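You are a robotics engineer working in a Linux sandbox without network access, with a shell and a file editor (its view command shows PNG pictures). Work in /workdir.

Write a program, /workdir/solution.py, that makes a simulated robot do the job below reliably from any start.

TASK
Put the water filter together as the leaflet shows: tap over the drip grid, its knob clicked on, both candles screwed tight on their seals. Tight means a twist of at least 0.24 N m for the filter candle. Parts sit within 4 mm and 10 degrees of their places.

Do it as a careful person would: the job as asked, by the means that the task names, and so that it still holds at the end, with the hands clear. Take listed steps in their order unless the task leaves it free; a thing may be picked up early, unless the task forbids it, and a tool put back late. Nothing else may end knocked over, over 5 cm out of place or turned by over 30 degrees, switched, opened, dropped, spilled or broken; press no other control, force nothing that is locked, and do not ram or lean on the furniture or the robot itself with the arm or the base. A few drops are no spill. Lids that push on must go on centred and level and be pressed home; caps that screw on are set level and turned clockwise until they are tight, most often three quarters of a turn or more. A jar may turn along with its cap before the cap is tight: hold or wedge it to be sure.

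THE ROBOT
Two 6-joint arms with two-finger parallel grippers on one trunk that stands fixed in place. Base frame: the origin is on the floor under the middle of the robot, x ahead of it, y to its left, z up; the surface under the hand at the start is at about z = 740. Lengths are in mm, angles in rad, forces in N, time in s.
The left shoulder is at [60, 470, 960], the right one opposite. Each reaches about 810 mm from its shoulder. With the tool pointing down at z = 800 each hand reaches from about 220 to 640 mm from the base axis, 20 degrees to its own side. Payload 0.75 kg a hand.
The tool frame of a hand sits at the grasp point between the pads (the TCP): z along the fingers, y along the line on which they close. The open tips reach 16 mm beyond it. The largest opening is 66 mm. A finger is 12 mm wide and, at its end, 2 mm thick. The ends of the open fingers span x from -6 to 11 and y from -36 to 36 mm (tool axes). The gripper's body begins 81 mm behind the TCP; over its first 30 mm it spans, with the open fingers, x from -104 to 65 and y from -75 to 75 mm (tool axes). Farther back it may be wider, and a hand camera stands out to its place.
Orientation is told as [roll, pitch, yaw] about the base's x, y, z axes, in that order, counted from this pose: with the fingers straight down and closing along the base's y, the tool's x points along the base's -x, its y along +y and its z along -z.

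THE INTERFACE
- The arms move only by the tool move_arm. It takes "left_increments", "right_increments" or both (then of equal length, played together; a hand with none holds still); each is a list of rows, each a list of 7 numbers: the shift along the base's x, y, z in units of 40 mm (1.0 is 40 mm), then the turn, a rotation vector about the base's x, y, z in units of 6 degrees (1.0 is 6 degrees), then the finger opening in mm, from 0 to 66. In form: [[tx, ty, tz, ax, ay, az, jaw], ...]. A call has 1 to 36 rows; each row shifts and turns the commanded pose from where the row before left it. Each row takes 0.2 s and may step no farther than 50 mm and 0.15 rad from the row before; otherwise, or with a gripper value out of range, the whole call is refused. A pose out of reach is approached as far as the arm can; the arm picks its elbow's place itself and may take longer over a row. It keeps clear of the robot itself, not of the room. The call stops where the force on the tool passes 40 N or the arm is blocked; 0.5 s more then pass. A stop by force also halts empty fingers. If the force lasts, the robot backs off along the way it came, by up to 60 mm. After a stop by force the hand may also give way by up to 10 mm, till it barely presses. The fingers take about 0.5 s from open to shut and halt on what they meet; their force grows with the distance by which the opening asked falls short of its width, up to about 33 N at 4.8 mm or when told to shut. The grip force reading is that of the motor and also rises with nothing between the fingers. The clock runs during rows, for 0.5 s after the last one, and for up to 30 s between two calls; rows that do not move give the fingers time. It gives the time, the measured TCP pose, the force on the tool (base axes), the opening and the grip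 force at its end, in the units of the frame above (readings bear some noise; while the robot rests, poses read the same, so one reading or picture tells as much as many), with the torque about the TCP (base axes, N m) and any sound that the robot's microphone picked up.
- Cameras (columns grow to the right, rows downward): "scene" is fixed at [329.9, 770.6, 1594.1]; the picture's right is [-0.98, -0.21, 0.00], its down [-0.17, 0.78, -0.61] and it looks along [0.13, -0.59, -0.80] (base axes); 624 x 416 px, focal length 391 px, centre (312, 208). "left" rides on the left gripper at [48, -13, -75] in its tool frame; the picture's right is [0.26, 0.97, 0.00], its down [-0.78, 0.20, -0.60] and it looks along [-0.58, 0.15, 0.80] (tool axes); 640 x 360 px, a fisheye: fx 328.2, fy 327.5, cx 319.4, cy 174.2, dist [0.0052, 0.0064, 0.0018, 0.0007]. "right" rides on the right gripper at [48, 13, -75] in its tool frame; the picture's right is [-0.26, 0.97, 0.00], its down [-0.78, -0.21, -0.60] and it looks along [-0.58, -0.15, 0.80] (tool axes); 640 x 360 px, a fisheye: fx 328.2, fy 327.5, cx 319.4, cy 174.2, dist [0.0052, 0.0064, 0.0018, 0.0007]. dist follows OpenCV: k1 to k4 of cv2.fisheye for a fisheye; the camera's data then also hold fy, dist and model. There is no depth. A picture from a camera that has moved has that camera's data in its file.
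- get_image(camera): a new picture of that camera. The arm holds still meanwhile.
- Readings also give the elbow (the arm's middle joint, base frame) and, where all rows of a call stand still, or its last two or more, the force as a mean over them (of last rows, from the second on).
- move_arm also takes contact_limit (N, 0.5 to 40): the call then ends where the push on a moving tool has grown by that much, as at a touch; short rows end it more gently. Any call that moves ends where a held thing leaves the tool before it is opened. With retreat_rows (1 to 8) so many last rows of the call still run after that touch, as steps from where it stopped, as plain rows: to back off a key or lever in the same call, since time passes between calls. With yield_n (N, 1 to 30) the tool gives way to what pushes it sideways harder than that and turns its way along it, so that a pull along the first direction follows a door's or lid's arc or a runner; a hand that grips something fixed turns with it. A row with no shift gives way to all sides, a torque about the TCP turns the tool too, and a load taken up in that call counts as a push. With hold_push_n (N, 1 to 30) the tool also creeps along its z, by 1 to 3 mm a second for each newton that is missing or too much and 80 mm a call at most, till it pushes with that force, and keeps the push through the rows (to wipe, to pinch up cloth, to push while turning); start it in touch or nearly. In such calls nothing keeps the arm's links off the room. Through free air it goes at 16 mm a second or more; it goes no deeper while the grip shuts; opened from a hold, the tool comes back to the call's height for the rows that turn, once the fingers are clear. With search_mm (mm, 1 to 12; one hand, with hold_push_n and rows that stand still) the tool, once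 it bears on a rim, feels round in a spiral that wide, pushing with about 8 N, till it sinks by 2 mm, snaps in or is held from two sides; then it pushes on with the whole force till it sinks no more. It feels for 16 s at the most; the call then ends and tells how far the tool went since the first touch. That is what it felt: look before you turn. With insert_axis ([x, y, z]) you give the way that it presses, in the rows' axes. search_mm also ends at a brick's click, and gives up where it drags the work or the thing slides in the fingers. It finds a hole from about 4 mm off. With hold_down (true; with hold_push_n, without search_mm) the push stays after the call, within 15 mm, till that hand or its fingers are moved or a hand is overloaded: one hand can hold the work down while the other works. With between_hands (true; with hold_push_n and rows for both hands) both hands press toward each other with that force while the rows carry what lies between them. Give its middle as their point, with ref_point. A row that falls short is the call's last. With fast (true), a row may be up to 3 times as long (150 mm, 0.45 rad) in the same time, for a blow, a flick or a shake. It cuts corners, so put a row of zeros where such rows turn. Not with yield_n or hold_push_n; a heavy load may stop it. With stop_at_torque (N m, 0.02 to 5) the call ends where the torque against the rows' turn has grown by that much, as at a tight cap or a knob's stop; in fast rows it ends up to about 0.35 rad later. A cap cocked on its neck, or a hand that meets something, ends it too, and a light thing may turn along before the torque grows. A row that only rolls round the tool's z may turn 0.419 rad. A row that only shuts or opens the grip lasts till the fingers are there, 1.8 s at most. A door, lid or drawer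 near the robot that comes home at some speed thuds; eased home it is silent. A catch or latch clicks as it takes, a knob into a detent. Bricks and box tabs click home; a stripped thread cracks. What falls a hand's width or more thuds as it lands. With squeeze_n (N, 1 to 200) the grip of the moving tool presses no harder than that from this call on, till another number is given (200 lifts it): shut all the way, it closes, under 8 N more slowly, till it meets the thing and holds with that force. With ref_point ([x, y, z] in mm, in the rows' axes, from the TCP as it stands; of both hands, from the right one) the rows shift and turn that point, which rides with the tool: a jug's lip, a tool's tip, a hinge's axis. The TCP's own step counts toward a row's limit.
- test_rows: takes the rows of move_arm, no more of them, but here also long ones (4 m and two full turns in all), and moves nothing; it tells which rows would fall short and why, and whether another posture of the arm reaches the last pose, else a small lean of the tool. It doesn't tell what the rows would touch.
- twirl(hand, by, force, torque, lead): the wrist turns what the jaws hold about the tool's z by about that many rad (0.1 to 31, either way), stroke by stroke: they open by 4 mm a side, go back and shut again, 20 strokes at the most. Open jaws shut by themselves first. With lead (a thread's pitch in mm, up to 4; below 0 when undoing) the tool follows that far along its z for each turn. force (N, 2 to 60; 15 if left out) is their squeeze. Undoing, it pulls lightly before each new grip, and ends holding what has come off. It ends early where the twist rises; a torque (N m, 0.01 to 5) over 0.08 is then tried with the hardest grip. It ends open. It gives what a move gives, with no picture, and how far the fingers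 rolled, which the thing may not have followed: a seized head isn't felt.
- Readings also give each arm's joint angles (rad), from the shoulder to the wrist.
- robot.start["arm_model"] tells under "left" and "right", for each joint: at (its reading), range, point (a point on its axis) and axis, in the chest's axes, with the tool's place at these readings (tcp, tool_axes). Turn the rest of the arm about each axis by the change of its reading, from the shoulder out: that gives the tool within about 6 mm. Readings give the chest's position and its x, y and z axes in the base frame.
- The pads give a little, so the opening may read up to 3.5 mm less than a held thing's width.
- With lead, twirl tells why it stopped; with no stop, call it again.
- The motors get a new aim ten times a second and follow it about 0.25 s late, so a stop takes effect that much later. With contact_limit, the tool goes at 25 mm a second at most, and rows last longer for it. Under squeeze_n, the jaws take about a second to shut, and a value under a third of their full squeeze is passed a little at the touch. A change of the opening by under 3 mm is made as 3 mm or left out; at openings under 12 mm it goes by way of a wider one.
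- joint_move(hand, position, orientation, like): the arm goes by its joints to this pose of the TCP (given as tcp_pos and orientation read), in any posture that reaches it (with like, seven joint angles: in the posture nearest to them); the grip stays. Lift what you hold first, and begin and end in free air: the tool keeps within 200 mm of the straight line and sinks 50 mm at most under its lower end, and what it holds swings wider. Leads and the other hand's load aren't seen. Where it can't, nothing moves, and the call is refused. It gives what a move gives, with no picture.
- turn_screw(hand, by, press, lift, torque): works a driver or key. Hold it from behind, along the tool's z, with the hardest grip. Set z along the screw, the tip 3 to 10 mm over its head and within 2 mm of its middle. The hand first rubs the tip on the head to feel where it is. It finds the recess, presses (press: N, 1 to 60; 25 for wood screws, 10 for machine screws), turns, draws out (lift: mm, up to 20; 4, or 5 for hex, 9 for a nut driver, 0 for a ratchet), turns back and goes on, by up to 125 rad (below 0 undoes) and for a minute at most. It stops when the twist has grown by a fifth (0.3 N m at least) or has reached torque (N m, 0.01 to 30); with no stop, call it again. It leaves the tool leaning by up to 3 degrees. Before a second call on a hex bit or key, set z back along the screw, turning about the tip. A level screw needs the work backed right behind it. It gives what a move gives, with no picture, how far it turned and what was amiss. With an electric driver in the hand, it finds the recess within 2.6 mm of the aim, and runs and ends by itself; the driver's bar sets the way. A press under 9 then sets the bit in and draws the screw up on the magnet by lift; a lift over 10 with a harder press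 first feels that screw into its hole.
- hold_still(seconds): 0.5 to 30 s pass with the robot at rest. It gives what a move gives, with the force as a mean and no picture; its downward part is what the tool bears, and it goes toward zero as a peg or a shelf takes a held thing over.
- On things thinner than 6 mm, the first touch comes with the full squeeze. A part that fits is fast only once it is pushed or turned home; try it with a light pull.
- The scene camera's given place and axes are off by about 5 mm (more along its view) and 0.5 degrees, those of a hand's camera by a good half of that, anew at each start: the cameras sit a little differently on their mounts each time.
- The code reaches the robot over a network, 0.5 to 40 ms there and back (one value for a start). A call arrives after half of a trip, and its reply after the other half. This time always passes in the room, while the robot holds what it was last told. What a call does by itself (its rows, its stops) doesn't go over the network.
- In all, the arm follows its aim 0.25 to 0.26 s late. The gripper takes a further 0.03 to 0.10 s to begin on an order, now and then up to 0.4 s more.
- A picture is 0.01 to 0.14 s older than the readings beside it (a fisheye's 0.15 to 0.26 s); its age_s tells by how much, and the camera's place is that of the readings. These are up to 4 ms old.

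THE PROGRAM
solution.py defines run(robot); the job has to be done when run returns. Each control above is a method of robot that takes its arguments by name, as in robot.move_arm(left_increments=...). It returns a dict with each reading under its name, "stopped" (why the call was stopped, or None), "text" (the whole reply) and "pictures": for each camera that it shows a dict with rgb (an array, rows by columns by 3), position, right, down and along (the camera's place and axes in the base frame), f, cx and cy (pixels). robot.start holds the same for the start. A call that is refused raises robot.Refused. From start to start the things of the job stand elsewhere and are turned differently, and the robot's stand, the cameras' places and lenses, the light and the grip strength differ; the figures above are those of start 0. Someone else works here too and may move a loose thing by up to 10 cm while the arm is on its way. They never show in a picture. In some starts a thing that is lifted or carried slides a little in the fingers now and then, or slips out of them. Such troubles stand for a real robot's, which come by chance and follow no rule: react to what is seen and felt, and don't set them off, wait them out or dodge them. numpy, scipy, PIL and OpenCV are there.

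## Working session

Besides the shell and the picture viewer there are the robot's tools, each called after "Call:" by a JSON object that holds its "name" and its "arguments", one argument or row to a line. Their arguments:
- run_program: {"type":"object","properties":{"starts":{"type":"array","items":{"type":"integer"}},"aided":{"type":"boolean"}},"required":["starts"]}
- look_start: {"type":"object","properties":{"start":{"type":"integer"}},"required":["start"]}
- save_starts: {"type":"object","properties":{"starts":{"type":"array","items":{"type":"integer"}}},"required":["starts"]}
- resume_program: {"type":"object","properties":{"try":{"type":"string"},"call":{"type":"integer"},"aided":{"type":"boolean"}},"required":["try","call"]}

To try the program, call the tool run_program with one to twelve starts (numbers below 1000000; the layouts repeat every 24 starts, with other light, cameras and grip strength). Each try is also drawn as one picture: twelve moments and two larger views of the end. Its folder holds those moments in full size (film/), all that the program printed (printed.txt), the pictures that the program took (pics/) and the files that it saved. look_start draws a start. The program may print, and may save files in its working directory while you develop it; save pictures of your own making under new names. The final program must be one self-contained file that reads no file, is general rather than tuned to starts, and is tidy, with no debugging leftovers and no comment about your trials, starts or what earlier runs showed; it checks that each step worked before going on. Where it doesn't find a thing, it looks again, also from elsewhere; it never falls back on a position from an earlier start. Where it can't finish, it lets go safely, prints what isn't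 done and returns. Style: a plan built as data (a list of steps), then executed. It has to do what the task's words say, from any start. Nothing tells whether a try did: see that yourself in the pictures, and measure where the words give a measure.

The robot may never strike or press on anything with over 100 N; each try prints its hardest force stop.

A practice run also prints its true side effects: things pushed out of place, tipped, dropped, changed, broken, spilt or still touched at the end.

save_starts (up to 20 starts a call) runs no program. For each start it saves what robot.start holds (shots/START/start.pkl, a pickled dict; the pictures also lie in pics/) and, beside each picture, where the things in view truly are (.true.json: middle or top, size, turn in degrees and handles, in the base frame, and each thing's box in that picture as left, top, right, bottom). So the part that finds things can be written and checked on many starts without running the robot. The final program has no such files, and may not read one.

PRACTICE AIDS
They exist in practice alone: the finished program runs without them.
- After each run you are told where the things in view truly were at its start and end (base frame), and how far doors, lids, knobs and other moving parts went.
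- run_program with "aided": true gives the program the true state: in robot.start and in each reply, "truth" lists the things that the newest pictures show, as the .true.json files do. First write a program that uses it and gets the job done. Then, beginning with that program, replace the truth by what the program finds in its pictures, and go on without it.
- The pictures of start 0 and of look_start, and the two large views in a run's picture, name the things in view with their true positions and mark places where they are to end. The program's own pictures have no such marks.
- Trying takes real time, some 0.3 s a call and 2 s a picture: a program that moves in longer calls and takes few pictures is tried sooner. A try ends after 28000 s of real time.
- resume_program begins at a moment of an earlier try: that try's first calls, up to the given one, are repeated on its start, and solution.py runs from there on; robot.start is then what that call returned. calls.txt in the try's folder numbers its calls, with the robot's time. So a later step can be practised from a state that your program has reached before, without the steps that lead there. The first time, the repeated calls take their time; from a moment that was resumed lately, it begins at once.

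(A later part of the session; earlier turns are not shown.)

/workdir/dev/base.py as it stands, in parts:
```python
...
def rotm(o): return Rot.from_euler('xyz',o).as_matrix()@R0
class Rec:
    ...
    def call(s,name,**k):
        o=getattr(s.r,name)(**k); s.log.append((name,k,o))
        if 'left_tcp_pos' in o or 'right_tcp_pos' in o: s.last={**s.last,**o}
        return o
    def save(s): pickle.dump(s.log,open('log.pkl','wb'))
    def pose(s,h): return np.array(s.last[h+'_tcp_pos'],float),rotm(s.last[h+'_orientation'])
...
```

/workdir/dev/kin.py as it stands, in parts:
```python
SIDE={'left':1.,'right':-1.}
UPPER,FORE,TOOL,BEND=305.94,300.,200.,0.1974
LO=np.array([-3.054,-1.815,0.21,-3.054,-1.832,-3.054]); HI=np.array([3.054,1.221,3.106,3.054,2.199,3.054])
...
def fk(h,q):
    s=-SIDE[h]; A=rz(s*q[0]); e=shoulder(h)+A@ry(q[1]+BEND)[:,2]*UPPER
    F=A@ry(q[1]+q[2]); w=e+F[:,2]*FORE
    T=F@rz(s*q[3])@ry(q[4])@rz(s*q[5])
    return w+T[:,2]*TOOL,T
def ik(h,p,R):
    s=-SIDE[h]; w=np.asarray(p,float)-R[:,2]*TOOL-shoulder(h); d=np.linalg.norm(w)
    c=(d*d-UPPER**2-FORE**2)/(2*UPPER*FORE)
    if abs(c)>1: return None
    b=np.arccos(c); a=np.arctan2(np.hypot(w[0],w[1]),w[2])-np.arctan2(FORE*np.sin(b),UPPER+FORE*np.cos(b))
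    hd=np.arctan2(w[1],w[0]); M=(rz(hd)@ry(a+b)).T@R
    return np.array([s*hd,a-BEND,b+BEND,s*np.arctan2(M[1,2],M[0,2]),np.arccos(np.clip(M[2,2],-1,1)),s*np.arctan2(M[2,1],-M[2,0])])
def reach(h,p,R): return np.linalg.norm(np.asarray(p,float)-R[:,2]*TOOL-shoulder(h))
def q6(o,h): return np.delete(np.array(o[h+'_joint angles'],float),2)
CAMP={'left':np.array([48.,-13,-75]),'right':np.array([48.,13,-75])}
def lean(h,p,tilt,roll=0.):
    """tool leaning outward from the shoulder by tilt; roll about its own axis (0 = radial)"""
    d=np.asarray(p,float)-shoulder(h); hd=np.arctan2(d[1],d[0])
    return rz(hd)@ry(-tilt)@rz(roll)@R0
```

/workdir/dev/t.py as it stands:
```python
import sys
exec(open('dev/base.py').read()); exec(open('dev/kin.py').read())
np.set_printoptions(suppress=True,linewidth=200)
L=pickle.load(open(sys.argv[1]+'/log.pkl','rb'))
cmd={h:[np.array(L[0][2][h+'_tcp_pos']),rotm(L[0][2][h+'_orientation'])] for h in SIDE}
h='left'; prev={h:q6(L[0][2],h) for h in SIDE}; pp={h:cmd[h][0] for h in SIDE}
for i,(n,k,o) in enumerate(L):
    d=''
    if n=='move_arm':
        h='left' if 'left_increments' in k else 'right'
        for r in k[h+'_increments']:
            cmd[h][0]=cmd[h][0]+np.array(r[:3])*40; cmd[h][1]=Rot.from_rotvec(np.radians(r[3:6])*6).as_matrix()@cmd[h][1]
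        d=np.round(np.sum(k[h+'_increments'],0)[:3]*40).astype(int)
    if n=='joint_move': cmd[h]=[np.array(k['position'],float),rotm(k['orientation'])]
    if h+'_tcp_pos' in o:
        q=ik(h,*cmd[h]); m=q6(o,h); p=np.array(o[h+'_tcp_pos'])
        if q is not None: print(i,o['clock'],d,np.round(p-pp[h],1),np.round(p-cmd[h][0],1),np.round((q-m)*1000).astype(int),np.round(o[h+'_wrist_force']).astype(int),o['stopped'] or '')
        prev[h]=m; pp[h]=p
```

```bash
cd /workdir; python3 dev/t.py runs/006_start0
```

```text
0 0.0  [0. 0. 0.] [0. 0. 0.] [ 1 -3  2 -2 -2  3] [0 0 1] 
1 0.8 [0 0 0] [0.1 0.  0. ] [0.1 0.  0. ] [ 1 -3  2  0 -2  3] [-1  2  0] 
2 2.6 [ 150  150 -100] [147.6 148.6 -91.3] [-2.3 -1.4  8.7] [ -2  16   7  -8 -11   1] [ 2 -2  6] 
3 4.1 [0 0 0] [ 0.6  0.8 -0.8] [-1.7 -0.6  7.9] [ 0 14  4 -8 -7  3] [ 1 -3  5] 
4 6.7 [0 0 0] [-0.4  0.4 -0.9] [-2.1 -0.2  7. ] [ 0 14  2 -8 -7  3] [0 0 4] 
5 10.2  [ 0.   0.3 -0.9] [-2.1  0.1  6.1] [ 2 13  0 -8 -7  3] [-1  0  4] 
6 10.9 [ 0  0 -2] [ 0.4  0.  -0.5] [-1.7  0.1  7.6] [  2  14   5  -8 -10   3] [ 0 -1  5] 
7 11.7 [ 0  0 -2] [ 0.  -0.1 -2.7] [-1.7  0.   6.9] [ 2 16  1 -8 -6  4] [ 3 -3  8] 
8 12.4 [ 0  0 -2] [ 0.   0.1 -1.2] [-1.7  0.1  7.7] [ 2 17  2 -8 -6  4] [ 3 -2  6] 
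9 13.2 [ 0  0 -2] [ 0.   0.1 -2. ] [-1.7  0.2  7.7] [ 2 16  2 -8 -5  4] [ 1 -2  7] 
10 13.9 [ 0  0 -2] [ 0.   0.1 -1.8] [-1.7  0.3  7.9] [ 2 16  3 -8 -7  4] [ 3 -2  6] 
11 14.7 [ 0  0 -2] [ 0.2 -0.2 -2.5] [-1.5  0.1  7.4] [ 2 15  1 -8 -4  5] [ 3 -2  6] 
12 15.4 [0 0 2] [-0.2  0.1 -0.2] [-1.7  0.2  5.2] [ 2 14 -4 -8  0  4] [-3  1  1] 
13 16.2 [0 0 2] [-1.   0.8 -0.2] [-2.7  1.   3. ] [ 2 12 -9 -8  2  4] [-8  5 -3] 
14 16.9 [0 0 2] [-0.7  0.4  0.1] [-3.4  1.4  1.1] [  2  11 -14  -8   2   4] [-10   6  -3] 
15 17.7 [0 0 2] [-0.3  0.4  1.3] [-3.7  1.8  0.4] [  2  10 -14  -8   1   4] [-14   7  -5] 
16 18.4 [0 0 2] [-0.3  0.1  1.2] [-4.   1.9 -0.4] [  2   8 -14  -8   0   4] [-11   6  -7] 
17 19.2 [0 0 2] [0.5 0.  1.4] [-3.5  1.9 -1. ] [  2   7 -14  -8   1   4] [-12   7  -6] 
18 19.9 [0 0 2] [ 0.  -0.2  2. ] [-3.5  1.7 -1. ] [  3   6 -15  -8   1   4] [-11   7  -7] 
19 20.7 [0 0 2] [0.  0.1 0.8] [-3.5  1.8 -2.2] [  3   5 -16  -8   2   4] [-11   6  -6] 
20 21.4 [0 0 2] [ 0.3 -0.3  2.3] [-3.2  1.5 -1.9] [  3   4 -12  -8   1   4] [-11   6  -6] 
21 22.1 [0 0 2] [ 0.1 -0.1  1.7] [-3.1  1.4 -2.2] [  3   3 -12  -8   1   4] [-11   5  -7] 
22 22.9 [0 0 2] [-0.4  0.5  0.5] [-3.5  1.9 -3.7] [  3   2 -15  -8   2   4] [-9  6 -6] 
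23 23.6 [0 0 2] [ 0.8 -0.4  2.5] [-2.7  1.5 -3.2] [  3   1 -13  -8   1   4] [-10   4  -6] 
24 24.4 [0 0 2] [-0.6  0.3  1.1] [-3.3  1.8 -4.1] [  3   0 -16  -8   2   4] [-9  4 -7] 
25 25.1 [0 0 2] [ 0.4 -0.1  1.9] [-2.9  1.7 -4.2] [  3  -1 -14  -8   2   4] [-10   5  -8] 
26 25.9 [0 0 2] [ 0.1 -0.2  1.9] [-2.8  1.5 -4.3] [  3  -2 -13  -8   1   4] [-10   5  -7] 
27 26.6 [0 0 2] [0.3 0.  1.9] [-2.5  1.5 -4.4] [  3  -3 -11  -8   1   6] [-8  5 -7] 
28 27.4 [  0   0 -10] [ 2.2 -1.2 -2.2] [-0.3  0.3  3.4] [ 3  2  7 -8 -9  6] [ 6 -5  6] 
29 28.1 [  0   0 -10] [-0.8  0.4 -9.1] [-1.1  0.7  4.3] [ 3  7  4 -8 -7  6] [ 6 -4  6] 
30 28.9 [  0   0 -10] [ 0.   0.  -7.8] [-1.1  0.7  6.5] [ 3 14  1 -8 -7  6] [ 3 -3  6] 
31 29.6 [  0   0 -10] [-0.2  0.1 -8.6] [-1.3  0.8  7.9] [ 3 16  0 -8 -6  7] [ 4 -2  6] 
32 30.4 [2 0 0] [ 0.2  0.3 -3.1] [-3.1  1.1  4.8] [ 2 17 -8 -8 -4  4] [-7  4  0] 
33 31.1 [2 0 0] [ 0.5  0.5 -1.7] [-4.6  1.6  3.1] [  2  17 -16  -8   1   4] [-11   6  -2] 
34 31.9 [2 0 0] [ 1.5 -0.3 -0.8] [-5.1  1.3  2.3] [  0  17 -17  -8   1   3] [-15   9  -4] 
35 32.6 [2 0 0] [2.5 0.  0.3] [-4.6  1.3  2.6] [  0  15 -16  -8   1   4] [-15   9  -5] 
36 33.4 [2 0 0] [ 2.   0.  -0.9] [-4.6  1.3  1.7] [  0  16 -18  -8   4   2] [-15   7  -5] 
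37 34.1 [2 0 0] [2.1 0.2 0.3] [-4.5  1.5  2. ] [  2  15 -16  -8   3   3] [-16   8  -4] 
38 34.9 [-2  0  0] [ 0.2 -0.1  0.1] [-2.3  1.4  2.1] [ 4  7 -8 -8  0  6] [-5  3  0] 
39 35.6 [-2  0  0] [ 0.   0.  -0.1] [-0.3  1.4  2. ] [ 6  1  0 -8 -3  8] [ 7 -4  4] 
40 36.4 [-2  0  0] [-0.9  0.7 -2.2] [ 0.8  2.1 -0.2] [ 9 -4  2 -8 -4 10] [10 -4  4] 
41 37.1 [-2  0  0] [-2.5  0.4 -3.2] [ 0.3  2.5 -3.4] [  9 -10   0  -8  -2  11] [12 -6  4] 
42 37.9 [-2  0  0] [-1.3 -0.2 -1.4] [ 1.   2.3 -4.8] [  9 -15   2  -8  -4  11] [13 -7  4] 
43 38.6 [-2  0  0] [-2.6  0.1 -2.6] [ 0.4  2.4 -7.4] [  9 -19   2  -8  -4  11] [15 -8  2] 
44 39.4 [-2  0  0] [-1.6 -0.2 -1.2] [ 0.8  2.2 -8.6] [  7 -22   3  -8  -5  11] [17 -9  2] 
45 40.1 [-2  0  0] [-1.8 -0.2  0.3] [ 1.   2.  -8.3] [  8 -25   5  -8  -5  12] [16 -9  2] 
46 40.9 [0 2 0] [-1.5  0.6  0.4] [-0.5  0.6 -7.9] [  4 -22   3  -8  -6   8] [ 16 -10   2] 
47 41.6 [0 2 0] [-0.5  1.3  0.5] [-1.  -0.1 -7.4] [  2 -21   3  -8  -5   6] [ 15 -10   2] 
48 42.4 [0 2 0] [ 0.1  1.5 -0.8] [-0.9 -0.6 -8.2] [  2 -22   3  -8  -5   4] [ 14 -10   2] 
49 43.1 [0 2 0] [0.1 2.4 0.7] [-0.8 -0.2 -7.5] [  3 -20   4  -8  -4   4] [ 15 -10   1] 
50 43.9 [0 2 0] [ 0.   1.8 -0.3] [-0.8 -0.4 -7.8] [  1 -22   2  -8  -5   3] [ 15 -10   1] 
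51 44.6 [0 2 0] [ 0.   2.2 -0.1] [-0.8 -0.2 -7.9] [  1 -22   3  -8  -4   5] [ 16 -10   1] 
52 45.3 [ 0 -2  0] [0.  0.1 0. ] [-0.8  1.9 -7.9] [  5 -19  -4  -8  -3   9] [ 8 -5 -2] 
53 46.1 [ 0 -2  0] [-0.4 -0.7  0.1] [-1.2  3.2 -7.8] [  8 -15  -8  -8  -1  11] [ 5 -2 -4] 
54 46.8 [ 0 -2  0] [-0.8 -1.4  0.1] [-2.   3.8 -7.7] [  9 -10 -13  -8   0  12] [-1  2 -7] 
55 47.6 [ 0 -2  0] [-0.7 -1.5  0.4] [-2.7  4.3 -7.3] [  9  -7 -16  -8   2  13] [-4  4 -7] 
56 48.3 [ 0 -2  0] [ 0.4 -2.4  1.9] [-2.3  3.9 -5.4] [  8  -3 -14  -6   1  12] [-8  6 -7] 
57 49.1 [ 0 -2  0] [-0.5 -1.9  0.7] [-2.8  4.  -4.7] [  8   0 -17  -6   2  12] [-8  5 -6] 
58 49.8 [ 0 -2  0] [ 0.1 -1.7  1.5] [-2.7  4.3 -3.2] [  9   3 -17  -6   1  13] [-10   7  -6] 
59 50.6 [ 0 -2  0] [-0.3 -2.1  1.7] [-3.   4.2 -1.5] [  8   7 -17  -6   1  11] [-10   7  -6] 
60 51.3 [0 0 0] [-0.2 -0.4  0.2] [-3.2  3.8 -1.3] [  8   7 -15  -6  -1  13] [-8  5 -6] 
61 52.1 [0 0 0] [ 0.2 -0.4  0. ] [-3.   3.4 -1.3] [  8   7 -15  -5  -1  14] [-7  4 -3] 
62 52.8 [0 0 0] [ 0.1 -0.1  0.2] [-2.9  3.3 -1.1] [  6   7 -15  -5  -1  11] [-6  4 -2] 
63 53.6 [0 0 0] [ 0.1 -0.1  0.1] [-2.8  3.2 -1. ] [  6   7 -13  -5  -1  12] [-7  5 -3] 
64 54.3 [0 0 0] [ 0.1 -0.1  0.2] [-2.7  3.1 -0.8] [  6   7 -13  -5  -1   6] [-7  4 -4] 
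65 55.1 [0 0 0] [0.3 0.1 0.2] [-2.4  3.2 -0.6] [  6   7 -13  -5  -1   2] [-7  4 -4] 
66 55.8 [0 0 0] [ 0.2 -0.1  0.2] [-2.2  3.1 -0.4] [  6   7 -12  -6  -1   6] [-7  4 -4] 
67 56.6 [0 0 0] [ 0.1 -0.1  0.1] [-2.1  3.  -0.3] [  6   7 -12  -6  -1   1] [-7  5 -4] 
68 58.3 [  0   0 -30] [  2.4  -1.5 -22. ] [0.3 1.5 7.7] [ 6 17 -1 -8 -3  1] [ 4 -1  6] 
69 59.5 [0 0 0] [-1.   0.2 -1.5] [-0.7  1.7  6.2] [ 6 17 -4 -8  1  1] [ 3 -2  6] 
70 60.7 [ 0  0 30] [-2.5  1.6  1.1] [ -3.2   3.3 -22.7] [  6 -11 -66  -8  73   3] [-5  3  1] stopped in row 2 (left hand): the force on the tool changed by as much as was asked; the commanded pose now lies on the row's line, as far along as the tool got
71 61.8 [0 0 0] [ 0.2 -0.1  0.1] [ -3.    3.2 -22.6] [  6 -11 -64  -8  73   3] [-5  3 -1] 
72 63.0 [  0   0 -30] [-0.3  0.3 -1.1] [-3.3  3.5  6.3] [  6  17  -4  -8 -15   3] [-11   7  -4] stopped in row 2 (left hand): the force on the tool changed by as much as was asked; the commanded pose now lies on the row's line, as far along as the tool got
73 64.1 [0 0 0] [ 0.3 -0.2  0.3] [-3.   3.3  6.6] [  6  17  -3  -8 -17   3] [-10   6  -4] 
74 65.5 [ 0  0 30] [ 1.6 -1.1  8.4] [ -1.4   2.2 -15. ] [  6 -11 -38  -8  43   3] [ 8 -4  4] stopped in row 2 (left hand): the force on the tool changed by as much as was asked; the commanded pose now lies on the row's line, as far along as the tool got
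75 66.7 [0 0 0] [ 1.2 -0.8 -0.4] [ -0.2   1.4 -15.4] [  6 -11 -38  -8  52   6] [ 6 -3  4] 
76 67.8 [  0   0 -30] [ -0.1  -0.2 -24.1] [-0.3  1.2 -9.5] [  6   0 -34  -8  51   8] [ 4 -3  5] 
77 69.0 [0 0 0] [-0.1  0.1 -0.5] [ -0.4   1.3 -10. ] [  6  -2 -36  -8  51  10] [ 2 -1  5] 
78 70.0  [28.   2.6 20.7] [-4.1  0.6 -6.2] [ -3  -2 -21   0  10  -3] [-14   8  -3] 
79 71.1 [0 0 0] [0.9 0.3 0.2] [-3.2  0.9 -6. ] [ -3  -6 -14   0   5   1] [-16   8  -3] 
80 72.2 [  0   0 -10] [ 2.9 -1.7 -4.4] [-0.3 -0.8 -0.4] [-3 -5  4  0 -4  1] [ 2 -2  7] 
81 73.4 [ 0  0 10] [-3.4  2.1  0.4] [ -3.7   1.3 -10. ] [ -3 -14 -16   0   5   1] [-12   6  -5] 
```

```bash
cd /workdir; cat >> dev/kin.py <<'E'
def jac(h,q):
    p,R=fk(h,q); J=np.zeros((6,6))
    for i in range(6):
        d=np.zeros(6); d[i]=1e-5; a,b=fk(h,q+d)
        J[:3,i]=(a-p)/1e-5; J[3:,i]=Rot.from_matrix(b@R.T).as_rotvec()/1e-5
    return J
E
cat > dev/t2.py <<'E'
import sys
exec(open('dev/base.py').read()); exec(open('dev/kin.py').read())
np.set_printoptions(suppress=True,linewidth=200)
L=pickle.load(open(sys.argv[1]+'/log.pkl','rb'))
cmd={h:[np.array(L[0][2][h+'_tcp_pos']),rotm(L[0][2][h+'_orientation'])] for h in SIDE}
h='left'; E=[];T=[]
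for i,(n,k,o) in enumerate(L[:70]):
    if n=='move_arm':
        for r in k[h+'_increments']:
            cmd[h][0]=cmd[h][0]+np.array(r[:3])*40; cmd[h][1]=Rot.from_rotvec(np.radians(r[3:6])*6).as_matrix()@cmd[h][1]
    if h+'_tcp_pos' in o:
        q=ik(h,*cmd[h]); m=q6(o,h); J=jac(h,m); J[:3]/=1000
        tau=J.T@np.r_[o[h+'_wrist_force'],o[h+'_wrist_torque']]
        E.append(q-m);T.append(tau)
        if i%3==0: print(i,np.round((q-m)*1000),np.round(tau,2))
E=np.array(E);T=np.array(T)
for j in range(6):
    a=np.polyfit(E[:,j],T[:,j],1); print(j,a,'zero at',-a[1]/a[0]*1000,np.std(T[:,j]-np.polyval(a,E[:,j])),np.percentile(T[:,j],[5,95]))
E
python3 dev/t2.py runs/006_start0
```

```text
0 [ 1. -3.  2. -2. -2.  3.] [-0.09 -0.22 -0.19 -0.05 -0.02  0.04]
3 [-0. 14.  4. -8. -7.  3.] [ 0.69 -1.82 -1.79  0.39 -0.17  0.03]
6 [  2.  14.   5.  -8. -10.   3.] [ 0.32 -1.93 -1.31  0.2   0.23  0.03]
9 [ 2. 16.  2. -8. -5.  4.] [ 0.59 -2.61 -2.2   0.3  -0.07  0.01]
12 [ 2. 14. -4. -8.  0.  4.] [ 0.19 -0.55  0.54  0.16  0.49  0.05]
15 [  2.  10. -14.  -8.   1.   4.] [0.49 1.67 5.16 0.28 2.69 0.01]
18 [  3.   6. -15.  -8.   1.   4.] [-0.03  2.39  5.05  0.02  2.29 -0.  ]
21 [  3.   3. -12.  -8.   1.   4.] [0.36 2.18 4.6  0.21 2.03 0.05]
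24 [  3.  -0. -16.  -8.   2.   4.] [0.44 2.38 4.27 0.25 1.71 0.02]
27 [  3.  -3. -11.  -8.   1.   6.] [-0.03  2.45  4.17 -0.    1.59  0.02]
30 [ 3. 14.  1. -8. -7.  6.] [ 0.25 -2.07 -2.53  0.11 -0.6  -0.02]
33 [  2.  17. -16.  -8.   1.   4.] [0.35 0.96 4.15 0.19 2.53 0.03]
36 [ -0.  16. -18.  -8.   4.   2.] [0.71 1.94 5.66 0.31 2.97 0.01]
39 [ 6.  1.  0. -8. -3.  8.] [-0.15 -1.6  -3.18 -0.03 -1.35  0.05]
42 [  9. -15.   2.  -8.  -4.  11.] [-0.33 -1.25 -4.71 -0.14 -2.61 -0.02]
45 [  8. -25.   5.  -8.  -5.  12.] [-0.26 -0.72 -5.33 -0.14 -3.31 -0.03]
48 [  2. -22.   3.  -8.  -5.   4.] [ 0.41 -0.66 -5.13  0.24 -3.14  0.04]
51 [  1. -22.   3.  -8.  -4.   5.] [ 0.05 -0.15 -5.18  0.02 -3.43  0.02]
54 [  9. -10. -13.  -8.   0.  12.] [-0.25  2.62  2.19 -0.15  0.03 -0.03]
57 [  8.   0. -17.  -6.   2.  12.] [ 0.01  2.17  3.97 -0.02  1.53 -0.05]
60 [  8.   7. -15.  -6.  -1.  13.] [-0.07  1.96  3.85 -0.09  1.54 -0.05]
63 [  6.   7. -13.  -5.  -1.  12.] [-0.15  1.23  3.07 -0.14  1.53 -0.05]
66 [  6.   7. -12.  -6.  -1.   6.] [0.08 1.5  3.1  0.04 1.43 0.02]
69 [ 6. 17. -4. -8.  1.  1.] [-0.16 -2.15 -2.38 -0.05 -0.44  0.06]
0 [-70.22295166   0.33713383] zero at 4.800906573257677 0.21889229580218544 [-0.37565253  0.53829156]
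1 [-17.07388833   0.35222525] zero at 20.629468902341326 1.6998453932250241 [-2.2242133   2.50669554]
2 [-433.60810908   -2.10184348] zero at -4.847334347618167 1.3188223132390127 [-5.24413843  5.43317145]
3 [-22.44334937  -0.11351402] zero at -5.05780233619153 0.15049625872763575 [-0.17622528  0.29541824]
4 [399.41325917   1.10598101] zero at -2.769014246983758 1.4033933062772097 [-3.36112364  2.84221206]
5 [-7.0676493   0.05084159] zero at 7.193564644003943 0.023262074713833396 [-0.05072823  0.05002176]
```

```bash
cd /workdir; cat >> dev/t2.py <<'E'
F=np.array([np.r_[o[h+'_wrist_force'],o[h+'_wrist_torque']] for n,k,o in L[2:70]]); E=E[2:]
A=np.c_[E[:,[0,1,2,4]],np.ones(len(E))]
C=np.linalg.lstsq(A,F,rcond=None)[0]; print(np.round(C,2), np.std(F-A@C,0))
m=q6(L[30][2],h); J=jac(h,m); J[:3]/=1000
print(np.round(J,3)); print(np.round(np.linalg.inv(J).T,2))
Jw=J[:3,:3]+0.2*np.cross(J[3:,:3].T,[0,0,1]).T
print('wrist',np.round(Jw.T@C[:4,:3].T,1)); print('tcp',np.round(J[:3,:3].T@C[:4,:3].T,1))
E
python3 dev/t2.py runs/006_start0 | tail -24
```

```text
5 [-7.0676493   0.05084159] zero at 7.193564644003943 0.023262074713833396 [-0.05072823  0.05002176]
[[ 520.83  -64.99  256.03    9.75   10.74   -6.39]
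 [-258.    162.45  172.81    1.57    2.3     0.82]
 [1012.43 -599.64  664.92   13.34   23.51    3.16]
 [ 218.45 -133.14  118.45   -5.19   -7.35    6.96]
 [   4.25   -3.68    2.14    0.02    0.09    0.07]] [2.05606435 1.25623918 1.11969106 0.05461624 0.07282862 0.02344034]
[[-0.219  0.016 -0.221 -0.102 -0.171  0.   ]
 [-0.361 -0.01   0.134 -0.168  0.104  0.   ]
 [ 0.    -0.422 -0.294  0.     0.     0.   ]
 [-0.     0.518  0.518 -0.839  0.518  0.002]
 [-0.     0.855  0.855  0.508  0.855 -0.001]
 [-1.    -0.    -0.     0.195  0.     1.   ]]
[[-1.23  2.82 -4.05 -0.    1.23 -1.23]
 [-2.02 -1.71  2.46 -0.   -0.75 -2.02]
 [ 0.   -0.66 -2.46  0.    3.11 -0.  ]
 [ 0.4   0.34 -0.49 -0.87  0.67  0.57]
 [-0.25  0.56 -0.81  0.53  1.1  -0.35]
 [-0.   -0.    0.    0.   -0.    1.  ]]
wrist [[ -90.5   -2.2   -5.1    0.3]
 [  -3.1 -139.8  -22.9    6.1]
 [-103.2  -32.9 -264.1  -49.8]]
tcp [[ -90.5   -2.2   -5.1    0.3]
 [ -98.9  -78.8 -258.2  -45.1]
 [-199.    28.  -499.5 -100.9]]
```

```bash
cd /workdir; sed -i 's/305.94,300.,200.,0.1974/305.94,300.,199.7,0.1974/' dev/kin.py; cat > dev/arm.py <<'E'
def rv(R): return Rot.from_matrix(R).as_rotvec()
def vr(w): return Rot.from_rotvec(w).as_matrix()
class Arm:
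    def __init__(s,r,h):
        s.r=r; s.h=h; s.cmd=r.pose(h); s.jaw=66.
        d=np.array([3.5,19,9,6,4,4])*1e-3
        s.off=np.array([-d,d])
    def q(s):
        m=q6(s.r.last,s.h); q=ik(s.h,*s.r.pose(s.h))
        return m if q is None or np.abs(q-m).max()>0.008 else (q+m)/2
    def send(s,poses,**k):
        rows=[]
        for p,R in poses:
            d=p-s.cmd[0]; w=rv(R@s.cmd[1].T)
            n=int(max(1,np.ceil(np.linalg.norm(d)/49),np.ceil(np.linalg.norm(w)/0.148)))
            rows+=[list(d/n/40)+list(np.degrees(w)/n/6)+[s.jaw]]*n
            s.cmd=(p,R)
        return s.r.call('move_arm',**{s.h+'_increments':rows},**k)
    def go(s,p,R,step=35,tol=0.0012,rest=1,**k):
        q0=s.q(); p0,Ra=fk(s.h,q0); p=np.array(p,float); d=p-p0; w=rv(R@Ra.T)
        n=int(max(1,np.ceil(np.linalg.norm(d)/step),np.ceil(np.linalg.norm(w)/0.12)))
        poses=[]; a=q0.copy(); sg=np.zeros(6)
        for i in range(1,n+1):
            b=ik(s.h,p0+d*i/n,vr(w*i/n)@Ra)
            if b is None: raise ValueError('out of reach')
            b=a+(b-a+np.pi)%(2*np.pi)-np.pi
            mv=np.abs(b-a)>tol; sg=np.where(mv,np.sign(b-a),sg); a=np.where(mv,b,a)
            qc=b+np.where(sg>0,s.off[1],np.where(sg<0,s.off[0],s.off.mean(0)))
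            poses.append(fk(s.h,qc))
        o=s.send(poses+poses[-1:]*rest,**k)
        e=qc-s.q(); a,Rb=s.r.pose(s.h)
        print(s.h,np.round(p),'err',np.round(a-p,1),np.round(np.degrees(rv(Rb@R.T)),1),sg.astype(int),np.round(e*1000).astype(int),o['stopped'] or '')
        return o
E
cat > dev/e4.py <<'E'
def run(robot):
    r=Rec(robot); A={h:Arm(r,h) for h in SIDE}
    rng=np.random.default_rng(int(robot.start['left_tcp_pos'][0]*10))
    def pic(h): r.call('get_image',camera=h)
    r.call('get_image',camera='scene')
    for h in ('left','right'):
        other='right' if h=='left' else 'left'
        A[other].go([300,450*SIDE[other],1050],rotm([0,0,0]))
        a=A[h]; n=0
        while n<22:
            T=np.array([rng.uniform(430,640),SIDE[h]*rng.uniform(-60,400 if h=='left' else 300),760])
            roll=rng.choice([0,0,rng.uniform(-1.7,1.7),rng.uniform(-1.7,1.7)])
            R=lean(h,T,rng.uniform(-0.2,0.5),roll)
            v=R@np.array([-0.45,0.12*SIDE[h],0.88]); z=rng.uniform(900,1060)
            c=T-v*(z+75-760)/-v[2]; p=c-R@CAMP[h]
            q=ik(h,p,R)
            if q is None or not 330<reach(h,p,R)<590 or p[2]<900 or p[0]<250 or abs(q[4])<0.4 or q[4]>2.1 or abs(q[5])>2.6: continue
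            a.go(p,R); a.go(p,R,rest=0); pic(h); n+=1
            if n%6==0:
                a.go(p+[12,12,-12],vr([0,0,0.05])@R); a.go(p,R); pic(h)
                a.go(p-[12,12,-12],vr([0,0,-0.05])@R); a.go(p,R); pic(h)
        a.go([430,380*SIDE[h],950],lean(h,[430,380*SIDE[h],950],0.9))
        for j in (66,50,35,20,8,0,66):
            a.jaw=j; a.send([a.cmd]*5); pic(h)
        a.go([350,380*SIDE[h],1000],rotm([0,0,0]))
    r.save()
E
cat dev/base.py dev/kin.py dev/arm.py dev/e4.py > solution.py
```

```text
(no output)
```

Call:
{"name": "run_program", "arguments": {
  "starts": [0,1,2],
  "aided": true
}}

```text
start 0: the program ran to its end; ended at 221 s after 203 calls; force stops 0; side effects: none; picture: runs/007_start0/film.png
truly, at the start (base frame, mm): filter stand middle [607.0, 81.0, 776.0], turned -98.0 degrees; drip grid middle [382.0, 85.0, 749.0], turned 97.0 degrees; tap tank middle [663.0, 362.0, 799.0], turned -92.0 degrees; stone cage middle [456.0, 304.0, 774.0], turned 100.0 degrees; middle dish middle [418.0, 458.0, 756.0], turned 85.0 degrees; carbon cartridge middle [586.0, 526.0, 765.0], turned 101.0 degrees; candle tank middle [664.0, -152.0, 788.0], turned -81.0 degrees; filter lid middle [425.0, -275.0, 762.0], turned 86.0 degrees; rubber seal middle [338.0, 12.0, 744.0], turned 75.0 degrees; rubber seal middle [358.0, -71.0, 744.0], turned 77.0 degrees; tap knob middle [365.0, 183.0, 749.0], turned 120.0 degrees; filter candle middle [487.0, -99.0, 776.0], turned 85.0 degrees; filter candle middle [583.0, -338.0, 776.0], turned 81.0 degrees
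truly, at the end (base frame, mm): filter stand middle [607.0, 81.0, 776.0], turned -98.0 degrees; drip grid middle [382.0, 85.0, 749.0], turned 97.0 degrees; tap tank middle [663.0, 362.0, 799.0], turned -92.0 degrees; stone cage middle [456.0, 304.0, 774.0], turned 100.0 degrees; middle dish middle [418.0, 458.0, 756.0], turned 85.0 degrees; carbon cartridge middle [586.0, 526.0, 765.0], turned 101.0 degrees; candle tank middle [664.0, -152.0, 788.0], turned -81.0 degrees; filter lid middle [425.0, -275.0, 762.0], turned 86.0 degrees; rubber seal middle [338.0, 12.0, 744.0], turned 75.0 degrees; rubber seal middle [358.0, -71.0, 744.0], turned 77.0 degrees; tap knob middle [365.0, 183.0, 749.0], turned 120.0 degrees; filter candle middle [487.0, -99.0, 776.0], turned 85.0 degrees; filter candle middle [583.0, -338.0, 776.0], turned 81.0 degrees
8  0.1] [ 1 -1  1 -1 -1  1] [ 12 -21  12 -22 -15  20] 
right [ 465. -159.  995.] err [ 0.2  1.  -6.5] [-1.2  0.2 -0.1] [-1  1 -1  1  1  1] [-10   3  -4  21   1  -5] 
right [ 465. -159.  995.] err [-0.9  0.1 -7.8] [-1.2  0.5 -0.2] [-1 -1  1  1 -1 -1] [ -9 -34   9  18  -9 -14] 
right [ 351.  -97. 1040.] err [ 0.2  2.7 -4.3] [-0.3  0.5 -0.2] [ 1 -1 -1  1  1 -1] [  2 -35   2   2   0  -7] 
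right [ 351.  -97. 1040.] err [ 2.3 -0.  -5. ] [-0.6  0.3 -0.1] [-1 -1  1 -1 -1 -1] [  0 -33  14  -4  -6  -2] 
right [ 443. -204. 1026.] err [ 1.3  1.2 -4.2] [ 0.4  1.4 -0.1] [-1  1 -1  1  1 -1] [  5  -1   6 -14  -9   2] 
right [ 443. -204. 1026.] err [ 1.3 -0.2 -6.2] [-0.1  1.3 -0.1] [ 1 -1  1 -1 -1  1] [ 10 -39  18 -18 -13   9] 
right [ 418.  -52. 1067.] err [ 1.4  1.  -7.5] [-0.9 -0.  -0. ] [ 1  1 -1 -1  1  1] [  1   5 -10   4   6   4] 
right [ 418.  -52. 1067.] err [ 0.4  1.  -6.5] [-0.7  0.5 -0.1] [-1 -1  0  1  1  0] [ -4 -34   5   7  -1  -2] 
right [ 430.  -40. 1055.] err [ 1.9  0.8 -7.8] [-0.6  0.2  0.1] [-1  1 -1  1  1 -1] [ -3   5 -11   9   8   0] 
right [ 418.  -52. 1067.] err [  2.7   0.5 -10.7] [-1.2  0.2 -0.2] [ 1 -1  1 -1 -1  1] [  3 -39   8   4  -1   2] 
right [ 406.  -64. 1079.] err [ 3.   1.2 -9.9] [-1.1  0.2 -0.1] [ 1 -1  1 -1  1  1] [  3 -41  13   2   4   4] 
right [ 418.  -52. 1067.] err [ 1.  -0.  -7.6] [-0.5  0.4  0. ] [-1  1 -1  1  0 -1] [ -2  11 -20   6   7  -3] 
right [ 311. -133.  976.] err [-1.9 -1.2 -2.1] [0.1 1.3 0.2] [ 1 -1  1  1 -1 -1] [ 11 -21   8 -21 -12  17] 
right [ 311. -133.  976.] err [-0.8 -1.4 -1.9] [0.  0.9 0.2] [ 1 -1  0 -1 -1  1] [ 11 -21  -2 -26  -9  22] 
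right [ 493. -159.  969.] err [-0.7 -0.1 -5.7] [-0.2  2.6  0.3] [-1  1 -1  1  1 -1] [  5  -9  23 -21 -40  11] 
right [ 493. -159.  969.] err [-0.8 -1.1 -6.9] [-0.8  2.4  0.2] [ 1 -1  1 -1 -1  1] [ 10 -49  40 -21 -49  15] 
right [ 354. -124.  975.] err [ 0.2 -3.1 -3.4] [-0.6  1.8  0.3] [ 1 -1  1 -1 -1  1] [ 17 -33  22 -28 -32  29] 
right [ 354. -124.  975.] err [ 0.1 -3.2 -3.4] [-0.6  1.8  0.3] [ 1 -1  1 -1 -1  1] [ 17 -32  20 -28 -32  29] 
right [ 300.  -81. 1041.] err [ 0.3  1.2 -3.4] [-0.5  0.3  0.2] [ 1  1 -1  1  1  1] [ 3  7 -2  5  0  7] 
right [ 300.  -81. 1041.] err [ 0.2  0.4 -4.8] [-0.8  0.2 -0.2] [ 0 -1  1  0 -1  1] [ -2 -31  10   4  -6  -1] 
right [ 430. -380.  950.] err [-5.2  4.1  0.8] [-0.2  1.8 -0.1] [-1  1  1 -1 -1  1] [  -25    34    20 -2752   -20  2732] 
right [ 350. -380. 1000.] err [-1.1  5.7  5.8] [ 0.3  0.9 -0.7] [-1  1 -1  1  1  1] [-15  12  19  -4 -29 -18]

start 1: the program ran to its end; ended at 194 s after 203 calls; force stops 0; side effects: none; picture: runs/007_start1/film.png
truly, at the start (base frame, mm): filter stand middle [590.0, 81.0, 776.0], turned -102.0 degrees; drip grid middle [378.0, 78.0, 749.0], turned 99.0 degrees; tap tank middle [661.0, 337.0, 799.0], turned -90.0 degrees; stone cage middle [466.0, 295.0, 774.0], turned 76.0 degrees; middle dish middle [426.0, 451.0, 756.0], turned 100.0 degrees; carbon cartridge middle [652.0, 508.0, 765.0], turned 91.0 degrees; candle tank middle [662.0, -147.0, 788.0], turned -92.0 degrees; filter lid middle [411.0, -269.0, 762.0], turned 95.0 degrees; rubber seal middle [348.0, -6.0, 744.0], turned 79.0 degrees; rubber seal middle [405.0, -94.0, 744.0], turned 98.0 degrees; tap knob middle [394.0, 232.0, 749.0], turned 60.0 degrees; filter candle middle [495.0, -107.0, 776.0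], turned 76.0 degrees; filter candle middle [628.0, -296.0, 776.0], turned 90.0 degrees
truly, at the end (base frame, mm): filter stand middle [590.0, 81.0, 776.0], turned -102.0 degrees; drip grid middle [378.0, 78.0, 749.0], turned 99.0 degrees; tap tank middle [661.0, 337.0, 799.0], turned -90.0 degrees; stone cage middle [466.0, 295.0, 774.0], turned 76.0 degrees; middle dish middle [426.0, 451.0, 756.0], turned 100.0 degrees; carbon cartridge middle [652.0, 508.0, 765.0], turned 91.0 degrees; candle tank middle [662.0, -147.0, 788.0], turned -92.0 degrees; filter lid middle [411.0, -269.0, 762.0], turned 95.0 degrees; rubber seal middle [348.0, -6.0, 744.0], turned 79.0 degrees; rubber seal middle [405.0, -94.0, 744.0], turned 98.0 degrees; tap knob middle [394.0, 232.0, 749.0], turned 60.0 degrees; filter candle middle [495.0, -107.0, 776.0], turned 76.0 degrees; filter candle middle [628.0, -296.0, 776.0], turned 90.0 degrees
1.2  1.  -5.6] [-0.1  0.9 -0.1] [ 1 -1  1 -1 -1  0] [  6 -37  16 -13 -10   0] 
right [ 416. -255. 1044.] err [-0.5  2.2 -1.1] [0.6 1.4 0.5] [ 1 -1  1  1 -1 -1] [ 10 -33  24 -18 -22  13] 
right [ 416. -255. 1044.] err [ 0.7  0.6 -0.9] [0.2 1.  0.1] [ 1 -1  1 -1 -1  1] [ 10 -31  24 -20 -20  13] 
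right [383. -89. 919.] err [-0.9 -1.2 -5.3] [-0.1  1.3 -0.2] [ 1  1 -1  1  1  1] [ 10   7  -7 -11  -3  12] 
right [383. -89. 919.] err [-0.4 -2.  -6.2] [-0.5  1.  -0.1] [ 1 -1  1 -1 -1  1] [  8 -32  10 -14 -10  10] 
right [ 516. -221.  925.] err [-0.4 -1.8 -6.4] [-0.2  1.1 -0.1] [-1  1 -1 -1  1  1] [  1   3  -4 -12  -4   8] 
right [ 516. -221.  925.] err [-1.7 -0.5 -7.9] [-0.2  1.1 -0.1] [ 1 -1  1 -1 -1  1] [  5 -35   8 -11  -7   6] 
right [ 475. -156.  929.] err [-1.8 -0.  -7.8] [0.3 2.  0.1] [ 1 -1  1  1 -1 -1] [ 11 -38  17 -23 -20  14] 
right [ 475. -156.  929.] err [-1.6 -0.4 -7.8] [-0.1  1.8  0.4] [ 1 -1  1 -1 -1  1] [ 10 -38  17 -28 -20  23] 
right [ 487. -144.  917.] err [-0.8 -0.9 -8.5] [-0.3  1.4  0.6] [ 1  1 -1 -1 -1 -1] [  9  -1  -2 -21 -16  17] 
right [ 475. -156.  929.] err [-1.  -0.6 -8.1] [-0.2  1.6  0.6] [ 1 -1  1 -1 -1  1] [ 10 -39  17 -25 -18  26] 
right [ 463. -168.  941.] err [-0.7 -0.6 -7.3] [-0.1  1.5  0.5] [ 1 -1  1 -1 -1  1] [ 10 -37  16 -25 -16  25] 
right [ 475. -156.  929.] err [-0.  -0.2 -5.9] [-0.   1.3  0.7] [ 1  1 -1 -1 -1 -1] [ 10   1   2 -25 -17  20] 
right [431. -97. 996.] err [ 1.5 -0.1 -4.9] [-0.4  0.7  0.1] [ 1 -1 -1 -1  1  1] [  8 -34   0 -12  -4  11] 
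right [431. -97. 996.] err [ 1.  -0.2 -5.3] [-0.3  0.8  0.1] [ 1 -1  1 -1 -1  1] [  8 -34  17 -13 -12  11] 
right [ 403. -234. 1041.] err [ 1.9 -1.  -1. ] [-0.   0.7 -0. ] [-1 -1  1 -1  1  1] [  5 -30  20 -14  -6  13] 
right [ 403. -234. 1041.] err [ 1.6 -1.4 -1.1] [ 0.1  0.7 -0. ] [ 1 -1  1 -1 -1  1] [ 13 -27  17 -16 -14  15] 
right [ 512. -249. 1032.] err [ 1.3 -0.  -6.5] [-0.3  2.6  0.2] [-1  1 -1  1  1 -1] [  4 -17  31  -8 -44   3] 
right [ 512. -249. 1032.] err [ 1.2 -0.3 -6.6] [-0.8  2.5  0.5] [ 1 -1  1 -1 -1  1] [  9 -56  49 -13 -54  12] 
right [ 393. -206.  947.] err [-0.6 -2.  -1.2] [0.  0.8 0.1] [ 1 -1  1 -1 -1  1] [ 12 -22  10 -19 -13  18] 
right [ 393. -206.  947.] err [-0.7 -1.9 -1.2] [0.  0.7 0.1] [ 1 -1  1 -1 -1  1] [ 10 -21   9 -17 -12  17] 
right [ 430. -380.  950.] err [-3.7  5.1  0.9] [-0.3  1.8  0.8] [-1 -1  1 -1 -1  1] [  -16    -8    25 -3247   -14  3245] 
right [ 350. -380. 1000.] err [0.2 6.5 0.3] [0.9 1.8 0.2] [-1  1 -1  1  1  1] [ -8  -5  17 -18 -24   8]

start 2: the program ran to its end; ended at 204 s after 203 calls; force stops 0; side effects: none; picture: runs/007_start2/film.png
truly, at the start (base frame, mm): filter stand middle [603.0, 88.0, 776.0], turned -102.0 degrees; drip grid middle [388.0, 94.0, 749.0], turned 53.0 degrees; tap tank middle [658.0, 353.0, 799.0], turned -88.0 degrees; stone cage middle [488.0, 316.0, 774.0], turned 90.0 degrees; middle dish middle [406.0, 457.0, 756.0], turned 94.0 degrees; carbon cartridge middle [603.0, 539.0, 765.0], turned 105.0 degrees; candle tank middle [664.0, -157.0, 788.0], turned -90.0 degrees; filter lid middle [450.0, -264.0, 762.0], turned 104.0 degrees; rubber seal middle [376.0, 15.0, 744.0], turned 86.0 degrees; rubber seal middle [345.0, -38.0, 744.0], turned 94.0 degrees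; tap knob middle [347.0, 286.0, 749.0], turned 102.0 degrees; filter candle middle [446.0, -100.0, 776.0], turned 86.0 degrees; filter candle middle [626.0, -328.0, 776.0], turned 65.0 degrees
truly, at the end (base frame, mm): filter stand middle [603.0, 88.0, 776.0], turned -102.0 degrees; drip grid middle [388.0, 94.0, 749.0], turned 53.0 degrees; tap tank middle [658.0, 353.0, 799.0], turned -88.0 degrees; stone cage middle [488.0, 316.0, 774.0], turned 90.0 degrees; middle dish middle [406.0, 457.0, 756.0], turned 94.0 degrees; carbon cartridge middle [603.0, 539.0, 765.0], turned 105.0 degrees; candle tank middle [664.0, -157.0, 788.0], turned -90.0 degrees; filter lid middle [450.0, -264.0, 762.0], turned 104.0 degrees; rubber seal middle [376.0, 15.0, 744.0], turned 86.0 degrees; rubber seal middle [345.0, -38.0, 744.0], turned 94.0 degrees; filter candle middle [446.0, -100.0, 776.0], turned 86.0 degrees; filter candle middle [626.0, -328.0, 776.0], turned 65.0 degrees
9 -0.1] [ 1 -1 -1 -1 -1  1] [ 12 -27 -12 -15  -7  12] 
right [ 409. -201.  948.] err [ 1.1  0.2 -4.8] [-0.4  1.  -0.1] [ 1  1 -1 -1  1  1] [  7  -1   5 -11  -8   8] 
right [ 409. -201.  948.] err [-0.5 -0.8 -4.2] [-0.3  0.9 -0.1] [ 1 -1  1 -1 -1  1] [  6 -31  12 -10 -11   7] 
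right [ 349. -292. 1055.] err [ 1.6 -2.5  1.9] [ 0.3  0.2 -0.3] [-1 -1  1 -1  1  1] [  9 -20  17 -14  -3  13] 
right [ 349. -292. 1055.] err [ 0.7 -1.   2. ] [ 0.2  0.2 -0.2] [ 1 -1  1 -1 -1  1] [  9 -20  17 -10 -12   8] 
right [ 396. -281. 1022.] err [-2.   0.7 -2. ] [ 0.5  1.  -0.2] [-1  1 -1  1  1 -1] [  1  15 -11 -10  -2  -2] 
right [ 396. -281. 1022.] err [-0.2  1.5  0.6] [ 0.4  0.6 -0.2] [ 1 -1 -1 -1 -1  1] [  5 -25   1 -17 -14   4] 
right [ 395. -262.  966.] err [-2.6 -1.2  0.4] [ 0.7  1.4 -0.1] [ 1 -1  1  1 -1 -1] [ 15 -19  11 -19 -20  13] 
right [ 395. -262.  966.] err [-2.2 -3.1 -1.2] [ 0.2  1.1 -0. ] [ 1  0  1 -1 -1  1] [ 14   0   6 -20 -15  19] 
right [ 407. -250.  954.] err [-3.5 -2.8 -3.3] [-0.   1.5  0.4] [ 1  1 -1 -1 -1 -1] [ 12  15 -14 -20 -17  16] 
right [ 395. -262.  966.] err [-1.6 -3.1 -1.9] [-0.   1.2  0.2] [ 0 -1  1 -1  1  1] [ 11 -24  10 -19 -11  22] 
right [ 383. -274.  978.] err [-1.5 -0.4 -1.5] [0.2 0.8 0.3] [ 1 -1  1 -1  1  1] [  9 -23   9 -18  -3  18] 
right [ 395. -262.  966.] err [-3.2 -1.8 -3.5] [-0.1  1.3  0.2] [ 1  1 -1 -1 -1 -1] [  8  14 -13 -17 -15   7] 
right [ 470. -147.  934.] err [-2.7 -3.9 -5.8] [-0.4  1.2  0.4] [ 1  1 -1 -1 -1  1] [ 11  16 -20 -23 -11  27] 
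right [ 470. -147.  934.] err [-0.5 -2.2 -3.2] [0.1 0.5 0.2] [ 1 -1 -1 -1 -1  1] [ 10 -21 -15 -19  -2  19] 
right [ 349. -129.  988.] err [-2.5 -1.6 -1.9] [-1.3 -0.3 -0.1] [ 1 -1  1 -1  1  1] [ -8 -21   7  18  -9 -14] 
right [ 349. -129.  988.] err [-1.2 -0.4  1.4] [-0.4 -0.3 -0.1] [-1 -1 -1  1 -1 -1] [-11 -18  -7  19 -12 -16] 
right [ 379.  -55. 1037.] err [ 0.8  0.2 -7.4] [-0.5  0.7 -0.1] [ 1  1 -1 -1  1 -1] [  6   6 -10 -10   4  -5] 
right [ 379.  -55. 1037.] err [ 0.4 -0.1 -3.7] [-0.4  0.6  0.1] [ 1 -1 -1 -1  0  0] [  6 -31   1 -11 -10   5] 
right [ 423.  -87. 1040.] err [ 0.8 -0.7 -7.4] [-0.6  0.9 -0.4] [-1  1 -1 -1  1  1] [  1   3  -5 -11  -3   1] 
right [ 423.  -87. 1040.] err [-0.7  0.7 -6.6] [-0.6  0.9 -0. ] [ 1 -1  1 -1 -1 -1] [  4 -35  15 -11 -13  -5] 
right [ 430. -380.  950.] err [-3.5  4.5  3. ] [-0.8  1.5  1.2] [-1 -1  1 -1 -1  1] [  -16    -3    28 -3209   -25  3218] 
right [ 350. -380. 1000.] err [-0.3  5.9  2.7] [0.8 1.4 0.3] [-1  1 -1  1  1  1] [ -8   3  17 -15 -25   9]
```

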